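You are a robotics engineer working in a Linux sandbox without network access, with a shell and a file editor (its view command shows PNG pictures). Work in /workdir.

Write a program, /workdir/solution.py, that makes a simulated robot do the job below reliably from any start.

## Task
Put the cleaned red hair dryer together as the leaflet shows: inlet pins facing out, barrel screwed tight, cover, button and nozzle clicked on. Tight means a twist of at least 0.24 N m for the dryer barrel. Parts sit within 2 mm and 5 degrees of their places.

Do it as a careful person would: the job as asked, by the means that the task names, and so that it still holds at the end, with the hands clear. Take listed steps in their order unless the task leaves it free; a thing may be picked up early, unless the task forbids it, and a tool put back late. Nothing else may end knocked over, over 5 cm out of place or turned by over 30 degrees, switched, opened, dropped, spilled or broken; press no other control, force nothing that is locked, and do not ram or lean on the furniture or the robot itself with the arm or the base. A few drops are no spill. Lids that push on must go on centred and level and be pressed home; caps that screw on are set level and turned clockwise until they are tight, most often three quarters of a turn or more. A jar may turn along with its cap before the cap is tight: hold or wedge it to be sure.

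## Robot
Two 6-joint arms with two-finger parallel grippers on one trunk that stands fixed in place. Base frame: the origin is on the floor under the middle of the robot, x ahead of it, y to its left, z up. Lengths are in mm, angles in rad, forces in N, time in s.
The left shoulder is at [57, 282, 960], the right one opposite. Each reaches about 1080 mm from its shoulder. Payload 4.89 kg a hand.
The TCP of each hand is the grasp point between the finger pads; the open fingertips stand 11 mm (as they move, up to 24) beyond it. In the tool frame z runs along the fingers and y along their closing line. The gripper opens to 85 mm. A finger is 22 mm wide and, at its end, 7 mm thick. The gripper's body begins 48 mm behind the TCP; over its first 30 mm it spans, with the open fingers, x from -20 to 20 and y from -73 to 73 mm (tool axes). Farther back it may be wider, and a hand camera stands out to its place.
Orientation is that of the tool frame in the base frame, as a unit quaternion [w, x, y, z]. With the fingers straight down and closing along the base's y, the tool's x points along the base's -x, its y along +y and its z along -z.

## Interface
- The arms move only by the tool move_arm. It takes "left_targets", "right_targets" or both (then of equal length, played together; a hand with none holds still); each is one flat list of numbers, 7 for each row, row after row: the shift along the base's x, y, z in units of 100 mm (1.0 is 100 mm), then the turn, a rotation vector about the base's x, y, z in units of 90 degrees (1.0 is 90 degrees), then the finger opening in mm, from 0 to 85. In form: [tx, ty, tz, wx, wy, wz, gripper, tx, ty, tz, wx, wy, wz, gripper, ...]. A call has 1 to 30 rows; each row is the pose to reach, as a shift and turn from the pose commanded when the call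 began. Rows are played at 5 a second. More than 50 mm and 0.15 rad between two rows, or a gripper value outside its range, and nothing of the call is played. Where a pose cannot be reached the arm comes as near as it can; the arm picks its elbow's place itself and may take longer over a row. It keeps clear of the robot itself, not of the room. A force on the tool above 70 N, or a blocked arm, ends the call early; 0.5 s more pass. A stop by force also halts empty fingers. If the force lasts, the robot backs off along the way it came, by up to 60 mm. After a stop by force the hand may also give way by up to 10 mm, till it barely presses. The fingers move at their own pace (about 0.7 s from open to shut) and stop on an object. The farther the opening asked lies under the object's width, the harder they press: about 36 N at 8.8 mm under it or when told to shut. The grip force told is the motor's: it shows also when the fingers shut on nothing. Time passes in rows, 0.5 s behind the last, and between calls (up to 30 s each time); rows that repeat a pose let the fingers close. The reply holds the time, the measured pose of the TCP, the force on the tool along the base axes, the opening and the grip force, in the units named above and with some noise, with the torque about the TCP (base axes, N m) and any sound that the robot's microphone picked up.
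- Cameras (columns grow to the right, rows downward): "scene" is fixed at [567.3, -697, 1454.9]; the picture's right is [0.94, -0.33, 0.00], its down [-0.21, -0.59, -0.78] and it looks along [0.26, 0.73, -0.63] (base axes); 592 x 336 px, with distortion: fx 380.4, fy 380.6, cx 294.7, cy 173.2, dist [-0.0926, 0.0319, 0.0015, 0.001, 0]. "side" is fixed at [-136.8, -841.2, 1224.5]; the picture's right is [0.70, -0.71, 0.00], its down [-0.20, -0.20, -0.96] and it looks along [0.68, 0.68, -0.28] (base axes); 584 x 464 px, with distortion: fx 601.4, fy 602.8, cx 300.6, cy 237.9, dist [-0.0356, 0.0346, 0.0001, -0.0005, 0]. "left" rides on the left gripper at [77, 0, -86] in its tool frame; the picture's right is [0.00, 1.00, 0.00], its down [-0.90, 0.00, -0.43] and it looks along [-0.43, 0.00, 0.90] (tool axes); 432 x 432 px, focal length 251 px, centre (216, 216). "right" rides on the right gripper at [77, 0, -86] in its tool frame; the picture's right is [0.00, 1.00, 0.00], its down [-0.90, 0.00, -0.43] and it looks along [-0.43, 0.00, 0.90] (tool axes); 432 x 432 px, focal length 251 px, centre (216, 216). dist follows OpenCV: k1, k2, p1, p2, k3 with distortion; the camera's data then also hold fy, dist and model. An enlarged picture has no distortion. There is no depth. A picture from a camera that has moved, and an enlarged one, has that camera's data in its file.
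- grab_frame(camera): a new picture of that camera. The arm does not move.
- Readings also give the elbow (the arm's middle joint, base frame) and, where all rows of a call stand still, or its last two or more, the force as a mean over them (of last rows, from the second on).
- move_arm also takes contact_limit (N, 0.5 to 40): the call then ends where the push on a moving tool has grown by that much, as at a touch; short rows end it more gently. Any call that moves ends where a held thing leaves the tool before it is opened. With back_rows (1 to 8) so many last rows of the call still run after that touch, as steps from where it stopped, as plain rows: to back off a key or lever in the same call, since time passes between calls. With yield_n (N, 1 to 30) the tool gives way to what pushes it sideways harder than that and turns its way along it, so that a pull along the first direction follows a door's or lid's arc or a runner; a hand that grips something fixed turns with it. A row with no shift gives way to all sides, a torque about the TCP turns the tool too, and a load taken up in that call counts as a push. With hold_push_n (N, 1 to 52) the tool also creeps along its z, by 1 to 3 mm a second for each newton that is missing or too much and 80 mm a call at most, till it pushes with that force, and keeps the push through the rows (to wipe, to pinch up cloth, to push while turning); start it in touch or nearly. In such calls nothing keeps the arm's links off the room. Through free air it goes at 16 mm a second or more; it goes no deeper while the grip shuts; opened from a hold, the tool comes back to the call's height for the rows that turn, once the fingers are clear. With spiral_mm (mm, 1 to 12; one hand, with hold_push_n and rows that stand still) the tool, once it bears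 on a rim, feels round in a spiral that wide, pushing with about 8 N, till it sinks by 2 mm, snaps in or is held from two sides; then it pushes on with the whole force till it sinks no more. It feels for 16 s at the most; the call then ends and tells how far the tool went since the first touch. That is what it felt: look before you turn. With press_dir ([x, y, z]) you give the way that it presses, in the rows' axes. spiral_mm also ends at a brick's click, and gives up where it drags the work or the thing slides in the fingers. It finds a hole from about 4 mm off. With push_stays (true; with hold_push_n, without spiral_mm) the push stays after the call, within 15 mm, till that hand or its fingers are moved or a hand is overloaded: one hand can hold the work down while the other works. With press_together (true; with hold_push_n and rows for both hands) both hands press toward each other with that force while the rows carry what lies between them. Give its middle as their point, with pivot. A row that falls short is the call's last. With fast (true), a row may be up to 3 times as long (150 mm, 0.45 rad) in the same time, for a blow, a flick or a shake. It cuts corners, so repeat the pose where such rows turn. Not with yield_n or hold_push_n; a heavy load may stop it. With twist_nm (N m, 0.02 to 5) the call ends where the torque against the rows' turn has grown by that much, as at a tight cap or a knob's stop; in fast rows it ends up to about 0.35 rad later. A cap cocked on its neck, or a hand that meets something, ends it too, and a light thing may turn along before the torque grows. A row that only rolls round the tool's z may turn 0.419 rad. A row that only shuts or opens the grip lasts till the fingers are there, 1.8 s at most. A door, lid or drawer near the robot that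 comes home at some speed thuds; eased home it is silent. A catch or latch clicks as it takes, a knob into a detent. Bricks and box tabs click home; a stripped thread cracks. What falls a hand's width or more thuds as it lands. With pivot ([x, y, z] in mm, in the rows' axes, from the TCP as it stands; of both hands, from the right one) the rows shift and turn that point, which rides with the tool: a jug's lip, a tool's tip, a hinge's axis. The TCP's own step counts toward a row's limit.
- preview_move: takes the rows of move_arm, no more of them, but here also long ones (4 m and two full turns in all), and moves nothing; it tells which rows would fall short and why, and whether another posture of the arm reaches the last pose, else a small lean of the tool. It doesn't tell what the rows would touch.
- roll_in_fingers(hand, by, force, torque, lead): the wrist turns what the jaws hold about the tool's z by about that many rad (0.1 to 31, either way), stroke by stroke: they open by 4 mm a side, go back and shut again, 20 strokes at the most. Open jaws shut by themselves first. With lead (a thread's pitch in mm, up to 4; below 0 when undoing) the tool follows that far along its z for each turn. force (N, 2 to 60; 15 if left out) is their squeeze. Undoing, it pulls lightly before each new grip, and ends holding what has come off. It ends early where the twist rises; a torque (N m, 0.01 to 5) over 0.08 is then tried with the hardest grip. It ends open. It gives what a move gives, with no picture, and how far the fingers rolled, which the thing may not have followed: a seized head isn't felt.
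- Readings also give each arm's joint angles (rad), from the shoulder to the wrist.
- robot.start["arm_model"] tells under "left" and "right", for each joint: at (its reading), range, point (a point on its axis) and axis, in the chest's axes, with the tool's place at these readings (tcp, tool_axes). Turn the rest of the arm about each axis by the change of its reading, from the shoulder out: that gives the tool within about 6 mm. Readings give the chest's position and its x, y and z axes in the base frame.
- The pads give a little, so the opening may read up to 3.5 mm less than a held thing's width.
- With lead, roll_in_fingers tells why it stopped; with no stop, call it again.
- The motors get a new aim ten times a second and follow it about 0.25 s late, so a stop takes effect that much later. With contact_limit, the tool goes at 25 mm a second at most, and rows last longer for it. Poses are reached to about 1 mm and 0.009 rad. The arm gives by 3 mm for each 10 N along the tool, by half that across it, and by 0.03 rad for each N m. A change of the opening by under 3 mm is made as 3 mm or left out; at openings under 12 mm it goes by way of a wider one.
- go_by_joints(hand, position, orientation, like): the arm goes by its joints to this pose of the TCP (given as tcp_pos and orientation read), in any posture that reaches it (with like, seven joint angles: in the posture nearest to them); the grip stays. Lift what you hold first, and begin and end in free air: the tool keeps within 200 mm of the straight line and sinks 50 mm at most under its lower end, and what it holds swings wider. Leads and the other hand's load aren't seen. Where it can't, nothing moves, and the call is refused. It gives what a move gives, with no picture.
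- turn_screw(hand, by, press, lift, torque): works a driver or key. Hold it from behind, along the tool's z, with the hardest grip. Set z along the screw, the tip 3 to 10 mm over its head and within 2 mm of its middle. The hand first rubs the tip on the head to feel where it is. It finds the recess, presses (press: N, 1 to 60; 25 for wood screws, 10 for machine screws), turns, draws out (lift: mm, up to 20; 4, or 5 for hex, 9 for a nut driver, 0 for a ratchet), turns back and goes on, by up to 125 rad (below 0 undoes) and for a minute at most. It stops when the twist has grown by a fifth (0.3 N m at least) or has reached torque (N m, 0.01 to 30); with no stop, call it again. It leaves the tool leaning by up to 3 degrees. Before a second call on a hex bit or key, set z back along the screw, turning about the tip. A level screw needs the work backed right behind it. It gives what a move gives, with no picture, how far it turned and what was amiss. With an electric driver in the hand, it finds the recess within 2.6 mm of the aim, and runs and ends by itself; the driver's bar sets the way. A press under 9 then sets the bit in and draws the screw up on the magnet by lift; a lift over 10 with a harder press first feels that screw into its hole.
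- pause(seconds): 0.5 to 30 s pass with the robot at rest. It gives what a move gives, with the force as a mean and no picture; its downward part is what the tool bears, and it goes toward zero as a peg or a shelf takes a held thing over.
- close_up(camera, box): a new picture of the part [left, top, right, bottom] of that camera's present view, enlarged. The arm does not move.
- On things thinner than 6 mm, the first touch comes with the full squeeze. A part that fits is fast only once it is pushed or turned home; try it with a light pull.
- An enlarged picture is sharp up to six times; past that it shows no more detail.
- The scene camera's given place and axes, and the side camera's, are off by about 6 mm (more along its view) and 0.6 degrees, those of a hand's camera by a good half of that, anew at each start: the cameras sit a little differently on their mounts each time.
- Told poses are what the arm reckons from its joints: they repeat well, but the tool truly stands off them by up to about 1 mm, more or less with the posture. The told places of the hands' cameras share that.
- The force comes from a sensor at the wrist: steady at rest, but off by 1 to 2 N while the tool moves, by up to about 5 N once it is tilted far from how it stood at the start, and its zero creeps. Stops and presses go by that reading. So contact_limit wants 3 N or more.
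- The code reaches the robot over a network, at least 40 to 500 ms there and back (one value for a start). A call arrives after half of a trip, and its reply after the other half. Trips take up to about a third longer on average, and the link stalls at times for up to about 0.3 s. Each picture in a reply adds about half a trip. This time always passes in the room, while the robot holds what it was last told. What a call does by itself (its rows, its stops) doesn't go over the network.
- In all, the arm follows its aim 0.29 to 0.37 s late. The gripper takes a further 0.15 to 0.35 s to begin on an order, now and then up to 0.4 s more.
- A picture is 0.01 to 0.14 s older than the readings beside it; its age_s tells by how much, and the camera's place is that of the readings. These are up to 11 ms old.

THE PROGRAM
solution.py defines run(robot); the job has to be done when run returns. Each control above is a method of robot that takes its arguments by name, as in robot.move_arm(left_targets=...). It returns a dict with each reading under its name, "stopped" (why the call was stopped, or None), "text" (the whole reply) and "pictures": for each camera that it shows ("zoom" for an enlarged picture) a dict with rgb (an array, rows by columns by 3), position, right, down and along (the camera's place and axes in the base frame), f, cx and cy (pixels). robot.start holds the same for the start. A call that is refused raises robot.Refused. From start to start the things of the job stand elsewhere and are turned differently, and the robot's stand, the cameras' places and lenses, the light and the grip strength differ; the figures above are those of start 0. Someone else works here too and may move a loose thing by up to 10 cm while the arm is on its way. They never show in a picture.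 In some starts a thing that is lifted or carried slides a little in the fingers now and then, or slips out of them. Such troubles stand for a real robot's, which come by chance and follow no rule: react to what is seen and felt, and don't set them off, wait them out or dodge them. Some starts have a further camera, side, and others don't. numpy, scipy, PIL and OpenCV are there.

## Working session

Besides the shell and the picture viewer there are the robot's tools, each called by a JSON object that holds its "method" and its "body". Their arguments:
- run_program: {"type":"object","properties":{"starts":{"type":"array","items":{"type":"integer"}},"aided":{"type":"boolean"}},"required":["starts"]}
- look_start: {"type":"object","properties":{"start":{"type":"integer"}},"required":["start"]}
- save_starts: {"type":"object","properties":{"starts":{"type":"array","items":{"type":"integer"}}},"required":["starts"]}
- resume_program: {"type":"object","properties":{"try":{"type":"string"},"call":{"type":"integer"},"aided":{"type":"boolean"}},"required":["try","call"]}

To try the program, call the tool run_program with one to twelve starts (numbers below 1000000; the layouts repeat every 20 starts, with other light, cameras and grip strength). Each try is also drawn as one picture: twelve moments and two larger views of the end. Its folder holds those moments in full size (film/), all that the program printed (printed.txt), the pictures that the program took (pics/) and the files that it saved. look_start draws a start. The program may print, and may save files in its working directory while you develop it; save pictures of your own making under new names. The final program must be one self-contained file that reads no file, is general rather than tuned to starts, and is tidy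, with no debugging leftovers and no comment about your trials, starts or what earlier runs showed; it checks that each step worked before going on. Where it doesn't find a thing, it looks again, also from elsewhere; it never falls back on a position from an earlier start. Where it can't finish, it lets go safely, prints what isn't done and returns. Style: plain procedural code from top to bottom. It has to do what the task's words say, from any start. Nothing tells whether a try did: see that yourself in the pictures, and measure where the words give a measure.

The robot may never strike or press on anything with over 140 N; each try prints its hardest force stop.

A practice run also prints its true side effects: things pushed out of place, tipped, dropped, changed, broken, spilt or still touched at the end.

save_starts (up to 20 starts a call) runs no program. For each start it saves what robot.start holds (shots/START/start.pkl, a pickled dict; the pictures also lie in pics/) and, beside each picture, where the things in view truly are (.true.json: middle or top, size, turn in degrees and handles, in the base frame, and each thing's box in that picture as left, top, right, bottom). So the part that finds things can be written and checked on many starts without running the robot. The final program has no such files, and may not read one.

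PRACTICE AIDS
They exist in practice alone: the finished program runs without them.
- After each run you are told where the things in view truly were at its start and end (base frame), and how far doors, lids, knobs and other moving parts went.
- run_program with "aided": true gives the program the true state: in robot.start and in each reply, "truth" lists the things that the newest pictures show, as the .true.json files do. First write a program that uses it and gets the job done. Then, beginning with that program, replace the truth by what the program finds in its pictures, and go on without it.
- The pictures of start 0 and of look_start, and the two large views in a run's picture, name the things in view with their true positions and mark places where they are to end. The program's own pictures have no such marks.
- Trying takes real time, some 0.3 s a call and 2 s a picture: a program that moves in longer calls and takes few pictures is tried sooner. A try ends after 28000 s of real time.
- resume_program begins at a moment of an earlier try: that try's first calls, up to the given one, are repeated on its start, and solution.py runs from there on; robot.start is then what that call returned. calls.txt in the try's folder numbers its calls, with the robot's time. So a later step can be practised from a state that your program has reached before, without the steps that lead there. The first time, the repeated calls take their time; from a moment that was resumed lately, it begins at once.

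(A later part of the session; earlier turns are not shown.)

```bash
cd /workdir && cat src/20_parts.py src/30_vision.py
```

```text
# ---------------------------------------------------------------- the dryer's parts, each upright on its own origin

def housing_shape():
    walls = [block("red", (33, 164), ys, (10, 30)) for ys in ((-18, -15.5), (15.5, 18))]
    ribs = [block("black", xs, (-14.5, 14.5), (12, 29.4)) for xs in ((65.3, 66.3), (93.6, 98), (125.6, 132.2))]
    posts = [block("red", (160.6, 163.6), ys, (12, 30)) for ys in ((-14.5, -9.2), (9.2, 14.5))]
    return shape(tube("red", 31.6, 37, 0, 48), tube("black", 31.6, 33.6, 48, 58),
                 lathe("red", [(3, 2), (3, 44), (1.1, 47), (0, 47)], n=16),
                 block("red", (36, 164), (-15.5, 15.5), (9.5, 12)), *walls, *ribs, *posts)


def switch_shape(colour):
    return shape(block(colour, (-12, 12), (-14, 14), (0, 26), 0.6),
                 lathe(colour, [(5.5, 26), (5.5, 35), (4.2, 37), (0, 37)], n=24))


def cover_shape():
    skirts = [block("red", (-62, 62), ys, (0, 11)) for ys in ((-18, -15.6), (15.6, 18))]
    return shape(block("red", (-62, 62), (-18, 18), (0, 11)), tube("white", 0, 2.75, 11, 18.5, -45.7, 0, 16),
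                 mark(circle(6.4, 11, -22, 0, 24)), mark(circle(6.4, 11, 10, 0, 24)))


def guard_shape():
    rings = [tube("grey", r - 1, r + 1, 1.5, 1.6) for r in (11.9, 16.4, 20.9, 25.4, 29.3)]
    return shape(tube("grey", 3.5, 7.5, 0, 10.8, n=24), *rings)


def fan_shape():
    blade = block("white", (7, 28), (-8, 8), (-0.4, 0.4))
    blades = [moved(turn(Z, k * 360 / 7) @ shift(z=5.2) @ turn(X, 37.5), blade) for k in range(7)]
    return shape(tube("white", 3.5, 7.5, 0, 20.5, n=24), *blades)


def motor_shape():
    return shape(lathe("black", [(0, 0), (31, 0), (31, 5.5), (33.4, 5.5), (33.4, 7.6), (0, 7.6)]),
                 lathe("grey", [(14.1, 7.6), (14.1, 34), (12, 36.8), (0, 36.8)]),
                 mark(circle(10.4, 36.8)), *[mark(circle(r, 7.6)) for r in (26.4, 22.1, 18.1)])


def coil_shape():
    fins = [moved(turn(Z, a), block("tan", (-18.7, 18.7), (-0.7, 0.7), (33.5, 66))) for a in (0, 60, 120)]
    return shape(tube("grey", 0, 19, 0, 33.5), tube("black", 17, 18.6, 37, 59.5), *fins)


def barrel_shape():
    outside = [(34, 0), (37, 0), (37, 15), (27, 40), (26.9, 90), (24.7, 90), (24.7, 102), (23.1, 102)]
    bands = [mark(circle(37.1, z), unit(circle(1, 0))) for z in (3.2, 11)]
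    return shape(lathe("red", outside + [(23.1, 40), (34, 12), (34, 0), (37, 0)]), *bands)


def grille_shape():
    profile = [(0, 0), (22.5, 0), (22.5, 6), (24.7, 6), (24.7, 7.6), (7, 7.6), (7, 17), (5.6, 19), (2.8, 19.9), (0, 20)]
    return shape(lathe("grey", profile), *[mark(circle(r, 7.6)) for r in (19.6, 16.2, 13.9, 11.7)])


def nozzle_shape():
    unit_ring = circle(1, 0)
    oval = np.sign(unit_ring) * np.abs(unit_ring) ** 0.4
    outer, inner = oval * (33, 6.6, 0) + 66 * Z, oval * (31.4, 5, 0) + 66 * Z
    mouth = [circle(25.2, 0), circle(28.2, 0)]
    return shape(loft("black", mouth + [circle(28.2, 27.5), outer, inner, circle(25.2, 27.5)] + mouth))


def part(model, seat, grip, width, folds=0, lying=(), pinches=()):
    """Describes a part.

    seat: its place in the housing's frame, which has x along the handle.
    grip, width: the height of the fingertips on it when it is taken from above, and its width there.
    folds: how often it looks the same in a full turn about its axis; 0 if it is round.
    lying: the turns that take it from upright to its other ways of resting.
    pinches: (centre, axis of closing, width) of the grips that it may be turned over in.
    """
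    return dict(model=model, seat=shift(*seat), grip=grip, width=width, folds=folds, rests=[np.eye(4), *lying],
                pinches=pinches)


SIDES = [turn(Y, 90), turn(X, 90)]
SWITCH_PINCHES = [((0, 0, 14), Y, 28), ((0, 0, 14), X, 24)]
PARTS = {
    "cord inlet": part(shape(block("black", (-13, 13), (-14, 14), (0, 26), 0.6)), (146.4, 0, 12), 19, 28, 1,
                       SIDES + [turn(Y, -90), turn(X, -90), turn(X, 180)],
                       [((0, 0, 13), Y, 28), ((0, 0, 13), X, 26), ((0, 0, 13), Z, 26)]),
    "fan switch": part(switch_shape("blue"), (111.8, 0, 12), 19, 28, 2, SIDES, SWITCH_PINCHES),
    "heat switch": part(switch_shape("yellow"), (80, 0, 12), 19, 28, 2, SIDES, SWITCH_PINCHES),
    "handle cover": part(cover_shape(), (102, 0, 30), 2.5, 36, 1),
    "cool button": part(shape(lathe("white", [(0, 0), (7, 0), (7, 10.8), (5.8, 12), (0, 12)], n=24)), (56.3, 0, 41),
                        3, 14, 0, [turn(Y, 90)], [((0, 0, 6), Y, 14)]),
    "lint filter": part(shape(tube("green", 7.5, 30.3, 0, 4.4), tube("white", 3.5, 7.5, 0, 14.4, n=24)), (0, 0, 3),
                        6.5, 15),
    "hair guard": part(guard_shape(), (0, 0, 17.4), 3.5, 15),
    "fan wheel": part(fan_shape(), (0, 0, 28.2), 12.5, 15),
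    "dryer motor": part(motor_shape(), (0, 0, 52.5), 15, 28),
    "heater coil": part(coil_shape(), (0, 0, 60), 18, 38, 0, [turn(Y, 90)], [((0, 0, 25), Y, 38)]),
    "heat sleeve": part(shape(tube("tan", 20.2, 21.8, 0, 70)), (0, 0, 60), 44, 43.6, 0, [turn(Y, 90)],
                        [((0, 0, 45), Y, 43.6)]),
    "dryer barrel": part(barrel_shape(), (0, 0, 48), 64, 54, 0, [turn(Y, 98), turn(Y, 90)],
                         [((0, 0, z), Y, 54) for z in (60, 72)]),
    "front grille": part(grille_shape(), (0, 0, 144), 9.5, 14),
    "dryer nozzle": part(nozzle_shape(), (0, 0, 138), 12, 56.4, 2, [turn(X, 90), turn(X, 120), turn(Y, 90)],
                         [((0, 0, 18), Y, 56.4), ((0, 0, 18), X, 56.4)]),
}
MODELS = {name: p["model"] for name, p in PARTS.items()}
MODELS["housing"] = housing_shape()
BOARD_HALF, BOARD_THICKNESS, BOARD_MIDDLE = np.array([350.0, 115.0]), 12.0, np.array([50.0, 55.0])


# ---------------------------------------------------------------- measuring a shape's pose in pictures

MOUNT = {hand: np.eye(4) for hand in HANDS}  # how each hand camera truly sits, in the frame it is told to have


def make_view(picture, hand):
    told = np.eye(4)
    u, _, vt = np.linalg.svd(np.array([picture["right"], picture["down"], picture["along"]], float).T)
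    told[:3, :3], told[:3, 3] = u @ vt, picture["position"]
    rgb = np.asarray(picture["rgb"], np.float32)
    smooth = cv2.GaussianBlur(np.log(rgb + 12), (0, 0), 1.0)
    gx, gy = (cv2.Sobel(smooth, cv2.CV_32F, dx, 1 - dx, scale=1 / 8) for dx in (1, 0))
    return dict(hand=hand, told=told, f=picture["f"], centre=np.array([picture["cx"], picture["cy"]]), rgb=rgb,
                gx=gx, gy=gy, grain=max(0.004, float(np.median(np.linalg.norm(gx, axis=2)))), screens=[])


def camera(view):
    return view["told"] @ MOUNT[view["hand"]]


def pixels(view, points):
    q = apply(inv(camera(view)), points)
    return view["centre"] + view["f"] * q[..., :2] / np.maximum(q[..., 2:], 1.0)


def in_picture(view, uv, border=3):
    return np.all((uv > border) & (uv < np.array(view["rgb"].shape[1::-1]) - border), axis=-1)


def sample(image, uv):
    """The image's values at an array (rows, columns, 2) of pixel positions."""
    return cv2.remap(image, (uv - 0.5).astype(np.float32), None, cv2.INTER_LINEAR, borderMode=cv2.BORDER_CONSTANT)


def hidden(model, eye, points, slack=1.0):
    """Which points lie behind the model as seen from the eye; all in the model's frame."""
    faces = model["faces"][np.sum(model["face_normals"] * (eye - model["faces"][:, 0]), 1) > 0] - eye
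    rays = points - eye
    reach = np.linalg.norm(rays, axis=1)
    rays = rays / reach[:, None]
    sides = np.cross(faces, np.roll(faces, -1, 1))
    ray, face = np.nonzero((rays @ sides[:, 0].T < 0) & (rays @ sides[:, 1].T < 0) & (rays @ sides[:, 2].T < 0))
    normal = sides[face].sum(1)
    depth = np.sum(normal * faces[face, 0], 1) / np.sum(normal * rays[ray], 1)
    result = np.zeros(len(points), bool)
    result[ray[(depth > 0) & (depth < reach[ray] - slack)]] = True
    return result


def screened(view, points, others=()):
    """Which points are out of the picture, or behind the gripper or other (model, pose) pairs."""
    eye = camera(view)[:3, 3]
    result = ~in_picture(view, pixels(view, points))
    for model, pose in list(view["screens"]) + list(others):
        back = inv(pose)
        result |= hidden(model, apply(back, eye), apply(back, points))
    return result


def outline(model, pose, eye):
    """Indices of the edge samples that show from the eye: creases that face it, and silhouettes."""
    eye = apply(inv(pose), eye)
    facing = np.einsum("ijk,ik->ij", model["normals"], eye - model["points"]) > 0
    i = np.nonzero((facing[:, 0] != facing[:, 1]) | (model["sharp"] & facing[:, 0]))[0]
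    lifted = model["points"][i] + 0.25 * unit(model["normals"][i].sum(1))
    return i[~hidden(model, eye, lifted, 0.3)]


def edge_matches(model, pose, view, span, others=()):
    """Looks across each visible model edge, span mm to either side, for edges in the picture.

    Gives the points, the directions of search, the points' weights, and offsets and strengths of what was found.
    """
    eye = camera(view)[:3, 3]
    i = outline(model, pose, eye)
    i = i[~screened(view, apply(pose, model["points"][i]), others)]
    if len(i) < 5:
        return None
    points, tangents = apply(pose, model["points"][i]), model["tangents"][i] @ pose[:3, :3].T
    across = np.cross(unit(points - eye), tangents)
    weight = model["length"][i] * np.linalg.norm(across, axis=1)
    across = unit(across)
    step = 0.8 * np.linalg.norm(points.mean(0) - eye) / view["f"]
    offsets = np.arange(-int(span / step) - 2, int(span / step) + 3) * step
    uv = pixels(view, points)
    along = unit(pixels(view, points + 0.1 * tangents) - uv)[:, None, :, None]
    line = uv[:, None] + offsets[None, :, None] * (pixels(view, points + 0.1 * across) - uv)[:, None] * 10
    gx, gy = sample(view["gx"], line), sample(view["gy"], line)
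    strength = np.linalg.norm(gy * along[:, :, 0] - gx * along[:, :, 1], axis=2)
    askew = np.linalg.norm(gx * along[:, :, 0] + gy * along[:, :, 1], axis=2)
    before, here, after = strength[:, :-2], strength[:, 1:-1], strength[:, 2:]
    peak = (here > before) & (here >= after)
    found = offsets[1:-1] + step * peak * 0.5 * (after - before) / np.maximum(2 * here - before - after, 1e-9)
    clean = peak * np.maximum(0, here - 1.5 * askew[:, 1:-1] - view["grain"])
    return points, across, weight, found, clean / (clean + 3 * view["grain"])


def pull(match, drift, width):
    """For each point, the offset of the picture's edge that it most likely belongs to, and how sure that is."""
    _, _, weight, found, strength = match
    likely = strength * np.exp(-0.5 * ((found - drift[:, None]) / width) ** 2)
    keen = likely ** 3
    return np.sum(keen * found, 1) / (keen.sum(1) + 1e-12) - drift, weight * likely.max(1)


def agreement(model, pose, views, others=(), width=0.45):
    """The share of the model's visible edges that the pictures confirm."""
    confirmed, total = 0.0, 30.0
    for view in views:
        match = edge_matches(model, pose, view, 3 * width, others)
        if match:
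            confirmed += pull(match, np.zeros(len(match[0])), width)[1].sum()
            total += match[2].sum()
    return confirmed / total


def fit(model, pose, views, others=(), widths=(3.0, 1.6, 0.8, 0.4), stiff=(0.02,) * 6):
    """Moves the model till its edges lie on those in the pictures. Stiff holds back shifts and turns (x, y, z)."""
    for width in widths:
        matches = [m for m in (edge_matches(model, pose, v, 3 * width, others) for v in views) if m]
        if not matches:
            break
        pivot = apply(pose, model["corners"].mean(0))
        levers = [np.hstack([m[1], np.cross(m[0] - pivot, m[1]) / 30]) for m in matches]
        change = np.zeros(6)
        for _ in range(5):
            left, right = np.diag(stiff) * 1.0, -np.multiply(stiff, change)
            for match, lever in zip(matches, levers):
                offset, trust = pull(match, lever @ change, width)
                left += lever.T @ (lever * trust[:, None])
                right += lever.T @ (offset * trust)
            change += np.linalg.solve(left, right)
        pose = shift(*change[:3]) @ about(pivot, spin(change[3:] / 30)) @ pose
    return pose
```

```bash
cd /workdir && cat src/40_arm.py src/50_world.py src/60_motion.py dev/e3.py
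```

```text
# ---------------------------------------------------------------- the arms

DOWN = turn(Y, 180)  # fingers straight down, closing along the base's y
CAMERA = shift(77, 0, -86) @ turn(Y, -25.45) @ turn(Z, 90)  # in the tool's frame
UPPER_ARM, FOREARM, WRIST_OFFSET, WRIST_LINK, HAND_LENGTH = 425.0, 392.0, 134.0, 100.0, 242.0
MAX_SPAN, MAX_ROLL = 806.0, 163.0


def side(hand):
    return 1.0 if hand == "left" else -1.0


def shoulder(hand):
    return np.array([60.0, 420.0 * side(hand), 960.0])


def posture(hand, tool):
    """Inverse kinematics: the roll joint's angle and the places of elbow and wrist, or None if out of reach."""
    wrist = tool[:3, 3] - HAND_LENGTH * tool[:3, 2] - shoulder(hand)
    distance = np.hypot(wrist[0], wrist[1])
    if distance < 300:
        return None
    swing = np.arctan2(wrist[1], wrist[0]) + side(hand) * np.arcsin(WRIST_OFFSET / distance)
    out, across = np.array([np.cos(swing), np.sin(swing), 0]), np.array([-np.sin(swing), np.cos(swing), 0])
    link = unit(np.cross(tool[:3, 2], across))
    bend = wrist - WRIST_LINK * link
    u, z = bend @ out, bend[2]
    span = np.hypot(u, z)
    roll = heading([-link @ tool[:3, 0], -link @ tool[:3, 1]])
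    if not 330 < span < MAX_SPAN or abs(tool[:3, 2] @ across) > 0.9 or abs(roll) > MAX_ROLL or link @ out < -0.1:
        return None
    lift = np.arctan2(z, u) + np.arccos((span ** 2 + UPPER_ARM ** 2 - FOREARM ** 2) / (2 * span * UPPER_ARM))
    elbow = UPPER_ARM * (np.cos(lift) * out + np.sin(lift) * Z)
    forearm_end = u * out + z * Z
    joints = [wrist, bend, forearm_end, 0.7 * forearm_end + 0.3 * elbow, 0.35 * forearm_end + 0.65 * elbow, elbow]
    return dict(roll=roll, span=span, joints=np.array(joints) + shoulder(hand))


def tip_length(opening):
    """How far the fingertips stand beyond the TCP."""
    return float(np.interp(opening, (14, 28, 42, 55, 70, 85), (24.6, 24.0, 22.6, 20.3, 16.6, 11.6)))


def gripper_boxes(opening):
    """The hand as boxes in the tool's frame: rows of low and high corners, with the two pads first."""
    half, tip = opening / 2, tip_length(opening)
    finger = [((-11, half, tip - 38), (11, half + 7.5, tip)), ((-8, half + 7.5, tip - 44), (8, half + 14, tip - 6)),
              ((-14, half + 2, tip - 58), (14, half + 35, tip - 43))]
    for share in (0.17, 0.5, 0.83):
        y, z = half + 8 + share * (5 - half), tip - 45 - share * (tip + 37)
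        finger.append(((-20, y - 10, z - 11), (20, y + 10, z + 11)))
        y, z = half + 28 + share * (38 - half), tip - 52 - share * (22 + tip + 0.25 * opening)
        finger.append(((-14, y - 12, z - 11), (14, y + 9, z + 11)))
    right = np.array(finger, float)
    left = np.sort(right * (1, -1, 1), axis=1)
    body = [((-20, -43, -100), (20, 43, -49)), ((-38, -38, -200), (38, 38, -100)), ((62, -16, -122), (103, 16, -83)),
            ((38, -6, -132), (62, 6, -105)), ((-58, -20, -128), (-28, 20, -84))]
    return np.concatenate([right[:1], left[:1], right[1:], left[1:], body])


@lru_cache(None)
def gripper_cloud(opening):
    """Points on the hand's outside, and the height each should keep over things."""
    points, height = [], []
    for k, (low, high) in enumerate(gripper_boxes(opening)):
        steps = np.ceil((high - low) / (4 if k < 2 else 9)).astype(int) + 1
        grid = np.stack(np.meshgrid(*[np.linspace(a, b, n) for a, b, n in zip(low, high, steps)]), -1).reshape(-1, 3)
        grid = grid[np.any(np.isclose(grid, low) | np.isclose(grid, high), axis=1)]
        points.append(grid)
        height.append(np.clip((tip_length(opening) - grid[:, 2]) / 8, 0.8, 8))
    return np.concatenate(points), np.concatenate(height)


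@lru_cache(None)
def gripper_shape(opening):
    """What the hand hides from its own camera."""
    return shape(*[block("black", *zip(low - 0.8, high + 0.8)) for low, high in gripper_boxes(opening)[:-4]], spacing=20)


# ---------------------------------------------------------------- what stands where, and ways that keep clear of it

WHERE = {}  # the pose of the housing and of each part that has been found and is not in a hand
HELD = {}  # for a hand that holds a part: its name, and its pose in the tool's frame
CELL, GRID_ORIGIN, GRID_SIZE = 2.0, np.array([150.0, -900.0]), (600, 900)
ROOM = dict(table=740.0, fixed=np.full(GRID_SIZE, 860.0, np.float32))  # heights of all but the dryer's parts
MARGINS = (2, 4, 7, 12, 20)


def cells(points):
    index = ((points[..., :2] - GRID_ORIGIN) / CELL).astype(int)
    return np.clip(index[..., 0], 0, GRID_SIZE[0] - 1), np.clip(index[..., 1], 0, GRID_SIZE[1] - 1)


def grid_points():
    i, j = np.indices(GRID_SIZE)
    return np.stack([GRID_ORIGIN[0] + (i + 0.5) * CELL, GRID_ORIGIN[1] + (j + 0.5) * CELL, np.zeros(GRID_SIZE)], -1)


def disc(radius):
    n = int(round(radius / CELL))
    return cv2.getStructuringElement(cv2.MORPH_ELLIPSE, (2 * n + 1, 2 * n + 1))


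def board_distance(points):
    """How far the points lie beyond the board's ends and its long sides; negative on the board."""
    return np.abs(apply(inv(WHERE["housing"]), points)[..., :2] - BOARD_MIDDLE) - BOARD_HALF


def ground(points):
    """The height of the board or the table under the points."""
    return ROOM["table"] + BOARD_THICKNESS * (board_distance(points).max(-1) < 0)


def settled(model, pose):
    """The pose raised or lowered till the model rests on the board or the table."""
    points = apply(pose, np.concatenate([model["corners"], model["skin"][::6]]))
    return shift(z=np.max(ground(points) - points[:, 2])) @ pose


def relief(without=()):
    """Height maps of everything but the named parts: as it is, and widened by each margin and by the arm's radius."""
    heights = ROOM["fixed"].copy()
    for name, pose in WHERE.items():
        if name not in without:
            points = apply(pose, np.concatenate([MODELS[name]["skin"], MODELS[name]["points"]]))
            np.maximum.at(heights, cells(points), points[:, 2].astype(np.float32))
    heights = cv2.morphologyEx(heights, cv2.MORPH_CLOSE, np.ones((3, 3)))
    maps = {margin: cv2.dilate(heights, disc(margin)) for margin in MARGINS}
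    return {0: heights, "arm": cv2.dilate(maps[20], disc(36)), **maps}


def margin_of(points, maps):
    """The widest margin that all the points keep, sideways, from things as high as they are; 0 if none."""
    at = cells(points)
    return next((m for m in MARGINS[::-1] if np.all(points[:, 2] > maps[m][at])), 0)


def clearance(hand, tool, opening, maps, load=None, height=0.0):
    """The margin that the hand and its load keep in this pose; 0 if they would touch, or the arm can't get there."""
    arm = posture(hand, tool)
    if arm is None or np.any(arm["joints"][:, 2] - 62 < maps["arm"][cells(arm["joints"])]):
        return 0
    cloud, keep = gripper_cloud(round(opening))
    points = apply(tool, cloud) - np.outer(keep + height, Z)
    if load is not None:
        points = np.concatenate([points, apply(tool @ load[1], MODELS[load[0]]["skin"][::8]) + (2.5 - height) * Z])
    return margin_of(points, maps)


def leaning(tool):
    """Splits an orientation into a lean of the fingers from straight down, and a heading before that."""
    lean = align(-Z, tool[:3, 2])
    return rotvec_between(np.eye(4), lean), heading(-(inv(lean) @ tool)[:3, 0])


def sweep(hand, start, end, step=28.0, angle_step=7.0):
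    """Poses from start to end along a straight line, rolling the way round that the wrist allows."""
    (lean0, yaw0), (lean1, yaw1) = leaning(start), leaning(end)
    yaws = []
    for pose, yaw in ((start, yaw0), (end, yaw1)):
        middle = heading(pose[:3, 3] - shoulder(hand)) + 10 * side(hand)
        arm = posture(hand, pose)
        near = middle + arm["roll"] if arm else middle
        yaws.append(near + (yaw - near + 180) % 360 - 180)
    way = end[:3, 3] - start[:3, 3]
    amount = np.hypot(yaws[1] - yaws[0], np.degrees(np.linalg.norm(lean1 - lean0)))
    amount = max(amount, np.degrees(np.linalg.norm(rotvec_between(start, end))))
    count = int(max(np.linalg.norm(way) / step, amount * 1.15 / angle_step)) + 1
    return [placed(spin(lean0 + s * (lean1 - lean0)) @ turn(Z, yaws[0] + s * (yaws[1] - yaws[0])) @ DOWN,
                   start[:3, 3] + s * way) for s in np.arange(1, count + 1) / count]


def raised(hand, tool, height):
    """The pose with its TCP lifted to that height, drawn in toward the shoulder if the arm's reach needs it."""
    inward = unit((shoulder(hand) - tool[:3, 3]) * (1, 1, 0))
    lifted = shift(z=max(0.0, height - tool[2, 3])) @ tool
    options = [shift(*inward * d) @ lifted for d in range(0, 160, 6)]
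    return next((pose for pose in options if posture(hand, pose)), lifted)


def find_way(hand, start, goal, opening, maps, load=None):
    """Poses that go up, across and down from start to goal, as low as keeps well clear; None if there are none."""
    best, best_margin = None, 0
    for height in [min(start[2, 3], goal[2, 3])] + [ROOM["table"] + h for h in range(90, 400, 30)]:
        if height < min(start[2, 3], goal[2, 3]):
            continue
        up, over = raised(hand, start, height), raised(hand, goal, height)
        across = sweep(hand, up, over)
        if min(clearance(hand, pose, opening, maps, load, 16) for pose in [up] + across) < 12:
            continue
        legs = sweep(hand, start, up, 12)[1:] + sweep(hand, over, goal, 12)[:-1]
        margin = min([clearance(hand, pose, opening, maps, load) for pose in legs] + [7])
        if margin > best_margin:
            rise = [] if np.allclose(start, up) else sweep(hand, start, up, 20)
            drop = [] if np.allclose(goal, over) else sweep(hand, over, goal, 20)
            best, best_margin = rise + across + drop, margin
        if margin >= 4:
            break
    return best


# ---------------------------------------------------------------- moving and looking

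LINK = dict(robot=None, reading={})
AIM = {}  # the pose that each hand was last told to take
OPENING = {}  # the opening that each hand was last told to have


class Trouble(Exception):
    """A step did not go as planned; the caller looks again and tries anew."""


def act(control, **arguments):
    robot = LINK["robot"]
    try:
        reply = getattr(robot, control)(**arguments)
    except robot.Refused as refusal:
        raise Trouble(f"{control} was refused: {refusal}") from refusal
    LINK["reading"].update(reply)
    return reply


def reading(hand, what):
    return np.array(LINK["reading"][f"{hand}_{what}"], float)


def tool_pose(hand):
    pose = shift(*reading(hand, "tcp_pos"))
    pose[:3, :3] = Rotation.from_quat(np.roll(reading(hand, "orientation"), -1)).as_matrix()
    return pose


def play(hand, poses, opening=None, **options):
    """Plays up to 30 poses as one call, and keeps track of where the hand is aimed."""
    start = AIM[hand]
    opening = OPENING[hand] = OPENING[hand] if opening is None else float(np.clip(opening, 0, 85))
    rows = [[*(pose[:3, 3] - start[:3, 3]) / 100, *rotvec_between(start, pose) / (np.pi / 2), opening] for pose in poses]
    reply = act("move_arm", **{f"{hand}_targets": [float(v) for row in rows for v in row]}, **options)
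    now = tool_pose(hand)
    strayed = (np.linalg.norm(now[:3, 3] - poses[-1][:3, 3]) > 2.5
               or np.linalg.norm(rotvec_between(now, poses[-1])) > 0.02)
    if reply["stopped"] or strayed or "hold_push_n" in options:
        AIM[hand] = now
    else:
        AIM[hand] = between(poses[-1], now, 0.25)
    return reply


def follow(hand, poses, opening=None):
    """Plays any number of poses through free air."""
    for k in range(0, len(poses), 20):
        reply = play(hand, poses[k:k + 20], opening)
        if reply["stopped"]:
            raise Trouble(f"the {hand} arm was stopped: {reply['stopped']}")
    if np.linalg.norm(tool_pose(hand)[:3, 3] - poses[-1][:3, 3]) > 8:
        raise Trouble(f"the {hand} arm fell short of its goal")


def line(start, end, step):
    count = int(np.clip(np.linalg.norm(end[:3, 3] - start[:3, 3]) / step + 1, 1, 28))
    count = max(count, int(np.linalg.norm(rotvec_between(start, end)) / 0.1) + 1)
    return [between(start, end, k / count) for k in range(1, count + 1)]


def set_fingers(hand, opening):
    return play(hand, [AIM[hand]] * 3, opening)


def parked(hand):
    return placed(turn(Y, -15) @ DOWN, (500, 300 * side(hand), 1080))


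def travel(hand, goal, opening=None, without=()):
    """Takes the hand and what it holds to the goal, clear of everything but the named parts."""
    other = HANDS[1 - HANDS.index(hand)]
    if np.linalg.norm(AIM[other][:3, 3] - parked(other)[:3, 3]) > 30 and not np.allclose(goal, parked(hand)):
        travel(other, parked(other))
    width = max(float(reading(hand, "width")), 0 if opening is None else opening)
    way = find_way(hand, AIM[hand], goal, width, relief(without), HELD.get(hand))
    if way is None:
        raise Trouble(f"the {hand} arm has no clear way")
    follow(hand, way, opening)


def photograph(hand, box):
    """An enlarged picture of a box of the hand camera's view, with the fingers noted as hiding part of it."""
    view = make_view(act("close_up", camera=hand, box=[int(v) for v in box])["pictures"]["zoom"], hand)
    view["tool"], view["width"] = tool_pose(hand), float(reading(hand, "width"))
    view["screens"] = [(gripper_shape(round(view["width"])), view["tool"])]
    return view


def picture_of(hand, points, border=10.0):
    """A picture that just takes in the points and a border round them."""
    q = apply(inv(tool_pose(hand) @ CAMERA @ MOUNT[hand]), points)
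    depth = np.maximum(q[:, 2:], 20)
    uv = 216 + 251 * q[:, :2] / depth
    size = int(np.clip(np.ptp(uv, axis=0).max() + 2 * border * 251 / depth.mean(), 72, 432))
    corner = np.clip((uv.min(0) + uv.max(0) - size) / 2, 0, 432 - size).astype(int)
    return photograph(hand, [*corner, *(corner + size)])


def in_sight(eye, points, heights):
    """The share of the points that nothing in the height map hides from the eye."""
    rays = points[:, None] + np.arange(8, 200, 3.0)[:, None] * unit(eye - points)[:, None]
    return np.mean(np.all(rays[..., 2] > heights[cells(rays)], axis=1))


def viewpoint(hand, points, seen_from=(), without=(), facing=None, slant=40.0):
    """A tool pose whose camera sees the points well, and from another side than the directions seen_from."""
    maps, clear = relief(), relief(without)[0]
    middle = (points.min(0) + points.max(0)) / 2
    spread = np.linalg.norm(points - middle, axis=1).max()
    probes = points[::max(1, len(points) // 24)]
    options = []
    for yaw, pitch, row, distance in product(range(-150, 180, 20), (10, -5, -20, -35), (120, 195), (175, 225, 290, 360)):
        tool = turn(Z, yaw) @ turn(Y, pitch) @ DOWN
        ray = unit((tool @ CAMERA)[:3, :3] @ (0, (row - 216) / 251, 1))
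        tool = placed(tool, middle - distance * ray - apply(tool, CAMERA[:3, 3]))
        if spread / distance > (0.42 if row < 150 else 0.27) or not posture(hand, tool):
            continue
        apart = min([angle(ray, d) for d in seen_from] + [50])
        cost = (distance / 120 + abs(angle(ray, -Z) - slant) / 25 + (50 - apart) / 10
                + np.linalg.norm(rotvec_between(AIM[hand], tool)) * 0.25
                + (0 if facing is None else angle(-ray, facing) / 12))
        options.append((cost, tool, ray))
    best = None
    for cost, tool, ray in sorted(options, key=lambda o: o[0]):
        if best and cost > best[0]:
            break
        if clearance(hand, tool, 85, maps, height=25) >= 20:
            cost += 6 * (1 - in_sight(apply(tool, CAMERA[:3, 3]), probes, clear))
            if best is None or cost < best[0]:
                best = cost, tool, ray
    if best is None:
        raise Trouble(f"the {hand} camera has no view of {middle.round()}")
    return best[1:]


def survey(hand, ys, x=750.0, height=1090.0, pitch=-10.0):
    """Pictures of the table from well above it, one at each y."""
    views = []
    for y in ys:
        travel(hand, placed(turn(Y, pitch) @ DOWN, (x, y, height)), 85)
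        views.append(photograph(hand, (86, 0, 346, 260)))
    return views

import pickle
def raw(v): return {k:(x.astype(np.uint8) if k=='rgb' else x) for k,x in v.items() if k not in ('gx','gy','screens')}
def run(robot):
    LINK.update(robot=robot,reading=dict(robot.start))
    for h in HANDS: AIM[h]=tool_pose(h); OPENING[h]=85
    T={t['name']:t for t in robot.start['truth']}; out={}
    def upd(): T.update({t['name']:t for t in LINK['reading']['truth']})
    sv=[]
    sv+=survey('left',[100]); upd(); by=T['dryer housing']['centre'][1]+14
    for h,ys in (('left',(by+190,by+340)),('right',(-50,by-240,by-380))):
        for y in ys: sv+=survey(h,[y]); upd()
    out['survey']=[raw(v) for v in sv]
    c=T['dryer housing']['centre']; WHERE['housing']=shift(c[0],c[1]+63.7,752)@turn(Z,-90)
    g=grid_points(); ROOM['fixed'][:]=ground(g); ROOM['fixed'][g[...,0]>1070]=1000; ROOM['fixed'][g[...,1]<c[1]-450]=870; ROOM['fixed'][g[...,1]>by+560]=2000
    for n in PARTS:
        t=T[n]; WHERE[n]=shift(*t['centre'])@turn(Z,t['yaw'])@shift(z=-t['size'][2]/2)
    for h in ('left','right'):
        out['fingers '+h]=[]
        travel(h,placed(DOWN,(700,150*side(h)+75,930)),85)
        for w in (85,30):
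            set_fingers(h,w); out['fingers '+h].append(raw(photograph(h,(80,170,352,432) if w==85 else (156,200,276,320))))
        set_fingers(h,85)
        pts=apply(WHERE['housing'],MODELS['housing']['skin']); seen=[]; out['housing '+h]=[]
        for k in range(6):
            tool,ray=viewpoint(h,pts,seen,['housing'],slant=(15,45,45,45,30,55)[k]); seen.append(ray); travel(h,tool)
            out['housing '+h].append(raw(picture_of(h,pts)))
    for n in sorted(PARTS,key=lambda n:WHERE[n][1,3]):
        h='left' if WHERE[n][1,3]>0 else 'right'; seen=[]; out[n]=[]
        pts=apply(WHERE[n],MODELS[n]['skin'])
        if T[n]['tilt']>45: pts=np.array(T[n]['centre'])+unit(np.random.randn(200,3))*max(T[n]['size'])*.6
        for k in range(3):
            tool,ray=viewpoint(h,pts,seen,[n]); seen.append(ray); travel(h,tool)
            out[n].append(raw(picture_of(h,pts,12)))
    pickle.dump((T,out),open('data.pkl','wb'))
```

```bash
cd /workdir && ls runs pics start0/pics && cat dev/cal2.py dev/fake.py dev/mont.py dev/mk.sh && python3 -c "
import json
d=json.load(open('shots/0/pics/000_scene.true.json'))
for t in (d if isinstance(d,list) else d.get('things',d)): print(t)
"
```

```text
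pics:
m.png
m1.png
m2.png
scenes0.png
scenes1.png

runs:
002_start0
003_start0
004_start0
005_start0
006_start0
007_start3
007_start5
008_start11
008_start12
008_start14
008_start15
008_start18
008_start19
008_start3
008_start5
008_start6
008_start7

start0/pics:
000_left.json
000_left.png
000_right.json
000_right.png
000_scene.json
000_scene.png
000_side.json
000_side.png
import pickle,glob
for f in ['00_head','10_mesh','30_vision']: exec(open(f'/workdir/src/{f}.py').read())
np.set_printoptions(precision=2,suppress=True,linewidth=150)
T,out=pickle.load(open('/workdir/runs/005_start0/parts.pkl','rb'))
V={n:[make_view(c,'left' if T[n]['centre'][1]>50 else 'right') for c in out[n]] for n in out}
def draw(items,view):
    im=np.clip(255*(view['rgb']/255)**0.75,0,255).astype(np.uint8).copy()
    for model,pose in items:
        i=outline(model,pose,camera(view)[:3,3])
        for u,v in pixels(view,apply(pose,model['points'][i])): cv2.circle(im,(int(u*4-2),int(v*4-2)),4,(0,255,255),-1,cv2.LINE_AA,2)
    return im
def show(rows,scale=.7,name='m'):
    im=np.vstack([np.hstack(r) for r in rows]); cv2.imwrite(f'/workdir/pics/{name}.png',cv2.resize(im[...,::-1],None,fx=scale,fy=scale,interpolation=cv2.INTER_AREA))
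def bundle(items,widths=(3,3,2,1.5,1,.6,.4,.3)):
    # items: list of [model,pose,views]; level poses, free xyz+yaw, mounts free
    for width in widths:
        N=12+4*len(items); ms=[]
        for k,(model,pose,views) in enumerate(items):
            for v in views:
                m=edge_matches(model,pose,v,3*width)
                if not m: continue
                L=np.zeros((len(m[0]),N)); cam=camera(v); q=apply(inv(cam),m[0]); a=m[1]@cam[:3,:3]; o=6*HANDS.index(v['hand'])
                L[:,o:o+6]=-np.hstack([a,np.cross(q,a)/300]); L[:,12+4*k:15+4*k]=m[1]; L[:,15+4*k]=np.cross(m[0]-pose[:3,3],m[1])[:,2]/30
                ms.append((m,L))
        ch=np.zeros(N)
        for _ in range(6):
            A=np.eye(N)*1.; b=-ch*1.
            for m,L in ms:
                o,w=pull(m,L@ch,width); A+=L.T@(L*w[:,None]); b+=L.T@(o*w)
            ch+=np.linalg.solve(A,b)
        for k,h in enumerate(HANDS): MOUNT[h]=MOUNT[h]@shift(*ch[6*k:6*k+3])@spin(ch[6*k+3:6*k+6]/300)
        for k,it in enumerate(items): it[1]=shift(*ch[12+4*k:15+4*k])@about(it[1][:3,3],spin([0,0,ch[15+4*k]/30]))@it[1]
def tp(n):
    t=T[n]; return shift(t['centre'][0],t['centre'][1],t['foot_top_z'][0])@turn(Z,t['yaw'])
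if __name__=='__main__':
    items=[[shape(tube('g',0,30.5,0,4),tube('w',3.2,7,4,15)),tp('lint filter'),V['lint filter']],
     [shape(tube('g',20.5,22,0,70)),tp('heat sleeve'),V['heat sleeve'][:2]+V['heat sleeve'][3:]],
     [shape(tube('g',31,33.5,48,58),tube('r',31,37,0,48)),shift(790,175,752),V['dryer housing'][::3]],
     [shape(block('g',(-12,12),(-14,14),(0,26),.6)),tp('fan switch'),V['fan switch']],
     [shape(block('g',(-12,12),(-14,14),(0,26),.6)),tp('heat switch'),V['heat switch']],
     [shape(block('g',(-13,13),(-14,14),(0,26),.6)),tp('cord inlet'),V['cord inlet']],
     [shape(tube('g',0,7,0,12)),tp('cool button'),V['cool button']]]
    bundle(items)
    for h in HANDS: print(h,MOUNT[h][:3,3],np.degrees(rotvec_between(np.eye(4),MOUNT[h])))
    for m,p,v in items: print(p[:3,3],heading(p[:3,0]),agreement(m,p,v))
    pickle.dump(MOUNT,open('/workdir/dev/mount0.pkl','wb'))
    show([[draw([(m,p)],x) for x in v] for m,p,v in (items[0],items[2],items[3],items[5])],.6)
import pickle,time,sys
exec(open('/workdir/solution.py').read())
class Refused(Exception): pass
class Fake:
    Refused=Refused
    def __init__(s,n):
        import json,glob
        s.start=pickle.load(open(f'/workdir/shots/{n}/start.pkl','rb')); s.r=dict(s.start)
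        T={}
        for f in glob.glob(f'/workdir/shots/{n}/pics/*.true.json'):
            for t in json.load(open(f))['things']: T[t['name']]=t
        s.start['truth']=s.r['truth']=list(T.values()); s.rows=0
    def move_arm(s,**k):
        for h in HANDS:
            if h+'_targets' in k:
                rows=np.reshape(k[h+'_targets'],(-1,7)); s.rows+=len(rows); prev=np.zeros(7)
                for r in rows:
                    assert np.linalg.norm(r[:3]-prev[:3])<=.5
                    assert (Rotation.from_rotvec(r[3:6]*np.pi/2)*Rotation.from_rotvec(prev[3:6]*np.pi/2).inv()).magnitude()<=.15
                    prev=r
                s.r[h+'_tcp_pos']=np.array(s.r[h+'_tcp_pos'])+100*r[:3]
                s.r[h+'_orientation']=np.roll((Rotation.from_rotvec(r[3:6]*np.pi/2)*Rotation.from_quat(np.roll(s.r[h+'_orientation'],-1))).as_quat(),1); s.r[h+'_width']=r[6]
        return dict(s.r)
    def close_up(s,camera,box): return dict(stopped=None,pictures={'zoom':s.start['pictures'][camera]})
import os; os.chdir('/tmp')
for n in sys.argv[1:]:
    t=time.time(); f=Fake(int(n)); WHERE.clear(); ROOM['fixed'][:]=860; run(f); print(n,f.rows,time.time()-t)
import sys,glob
from PIL import Image, ImageDraw
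def mont(files,out,cols=3,size=None,label=True):
    ims=[Image.open(f).convert('RGB') for f in files]
    if size: ims=[im.resize((size,int(size*im.height/im.width)),Image.LANCZOS) for im in ims]
    w=max(i.width for i in ims); h=max(i.height for i in ims)
    rows=(len(ims)+cols-1)//cols
    W=Image.new('RGB',(w*cols,h*rows))
    for k,(im,f) in enumerate(zip(ims,files)):
        if label: ImageDraw.Draw(im).text((2,2),f.split('/')[-1][:-4],fill=(255,255,0))
        W.paste(im,((k%cols)*w,(k//cols)*h))
    W.save(out)
if __name__=='__main__':
    cols=int(sys.argv[1]); size=int(sys.argv[2]) or None
    mont(sys.argv[3:],'/workdir/pics/m.png',cols,size)
#!/bin/bash
cd /workdir; cat "$@" > solution.py; python3 -m py_compile solution.py
{'name': 'lint filter', 'centre': [691.0, 144.0, 747.0], 'size': [61.0, 61.0, 15.0], 'yaw': 92.0, 'tilt': 0, 'foot_top_z': [740.0, 755.0], 'box': [229, 177, 250, 192]}
{'name': 'hair guard', 'centre': [809.0, 409.0, 757.0], 'size': [61.0, 61.0, 11.0], 'yaw': 178.0, 'tilt': 0, 'foot_top_z': [752.0, 763.0], 'box': [248, 123, 265, 132]}
{'name': 'fan wheel', 'centre': [981.0, 462.0, 757.0], 'size': [57.0, 57.0, 20.0], 'yaw': -42.0, 'tilt': 15, 'foot_top_z': [737.0, 777.0], 'box': [290, 108, 305, 116]}
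{'name': 'dryer motor', 'centre': [905.0, 330.0, 770.0], 'size': [67.0, 67.0, 37.0], 'yaw': -90.0, 'tilt': 0, 'foot_top_z': [752.0, 789.0], 'box': [280, 123, 299, 139]}
{'name': 'heater coil', 'centre': [883.0, 234.0, 785.0], 'size': [38.0, 38.0, 66.0], 'yaw': -38.0, 'tilt': 0, 'foot_top_z': [752.0, 818.0], 'box': [287, 131, 298, 155]}
{'name': 'heat sleeve', 'centre': [918.0, 162.0, 787.0], 'size': [44.0, 44.0, 70.0], 'yaw': -173.0, 'tilt': 0, 'foot_top_z': [752.0, 822.0], 'box': [304, 139, 319, 167]}
{'name': 'front grille', 'centre': [905.0, -12.0, 762.0], 'size': [49.0, 49.0, 20.0], 'yaw': -90.0, 'tilt': 0, 'foot_top_z': [752.0, 772.0], 'box': [320, 192, 338, 205]}
{'name': 'heat switch', 'centre': [709.0, -111.0, 758.0], 'size': [24.0, 28.0, 37.0], 'yaw': 39.0, 'tilt': 0, 'foot_top_z': [740.0, 777.0], 'box': [262, 236, 277, 254]}
{'name': 'fan switch', 'centre': [854.0, -57.0, 770.0], 'size': [24.0, 28.0, 37.0], 'yaw': 0.0, 'tilt': 0, 'foot_top_z': [752.0, 789.0], 'box': [312, 204, 325, 220]}
{'name': 'cord inlet', 'centre': [850.0, -152.0, 765.0], 'size': [26.0, 28.0, 26.0], 'yaw': 100.0, 'tilt': 0, 'foot_top_z': [752.0, 778.0], 'box': [323, 230, 339, 249]}
{'name': 'dryer barrel', 'centre': [913.0, 80.0, 803.0], 'size': [74.0, 74.0, 102.0], 'yaw': -90.0, 'tilt': 0, 'foot_top_z': [752.0, 854.0], 'box': [306, 145, 333, 187]}
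{'name': 'dryer nozzle', 'centre': [913.0, -103.0, 785.0], 'size': [66.0, 56.0, 66.0], 'yaw': -90.0, 'tilt': 0, 'foot_top_z': [752.0, 818.0], 'box': [336, 195, 359, 231]}
{'name': 'handle cover', 'centre': [862.0, -263.0, 755.0], 'size': [124.0, 36.0, 19.0], 'yaw': 26.0, 'tilt': 21, 'foot_top_z': [740.0, 771.0], 'box': [330, 255, 379, 302]}
{'name': 'cool button', 'centre': [697.0, -253.0, 746.0], 'size': [14.0, 14.0, 12.0], 'yaw': 98.0, 'tilt': 0, 'foot_top_z': [740.0, 752.0], 'box': [280, 293, 286, 301]}
{'name': 'dryer housing', 'centre': [790.0, 111.0, 781.0], 'size': [201.0, 74.0, 58.0], 'yaw': -90.0, 'tilt': 0, 'foot_top_z': [752.0, 810.0], 'box': [256, 146, 293, 203]}
{'name': 'dryer board', 'centre': [845.0, 125.0, 759.0], 'size': [700.0, 230.0, 38.0], 'yaw': -90.0, 'tilt': 0, 'foot_top_z': [740.0, 778.0], 'box': [230, 112, 386, 283]}
```

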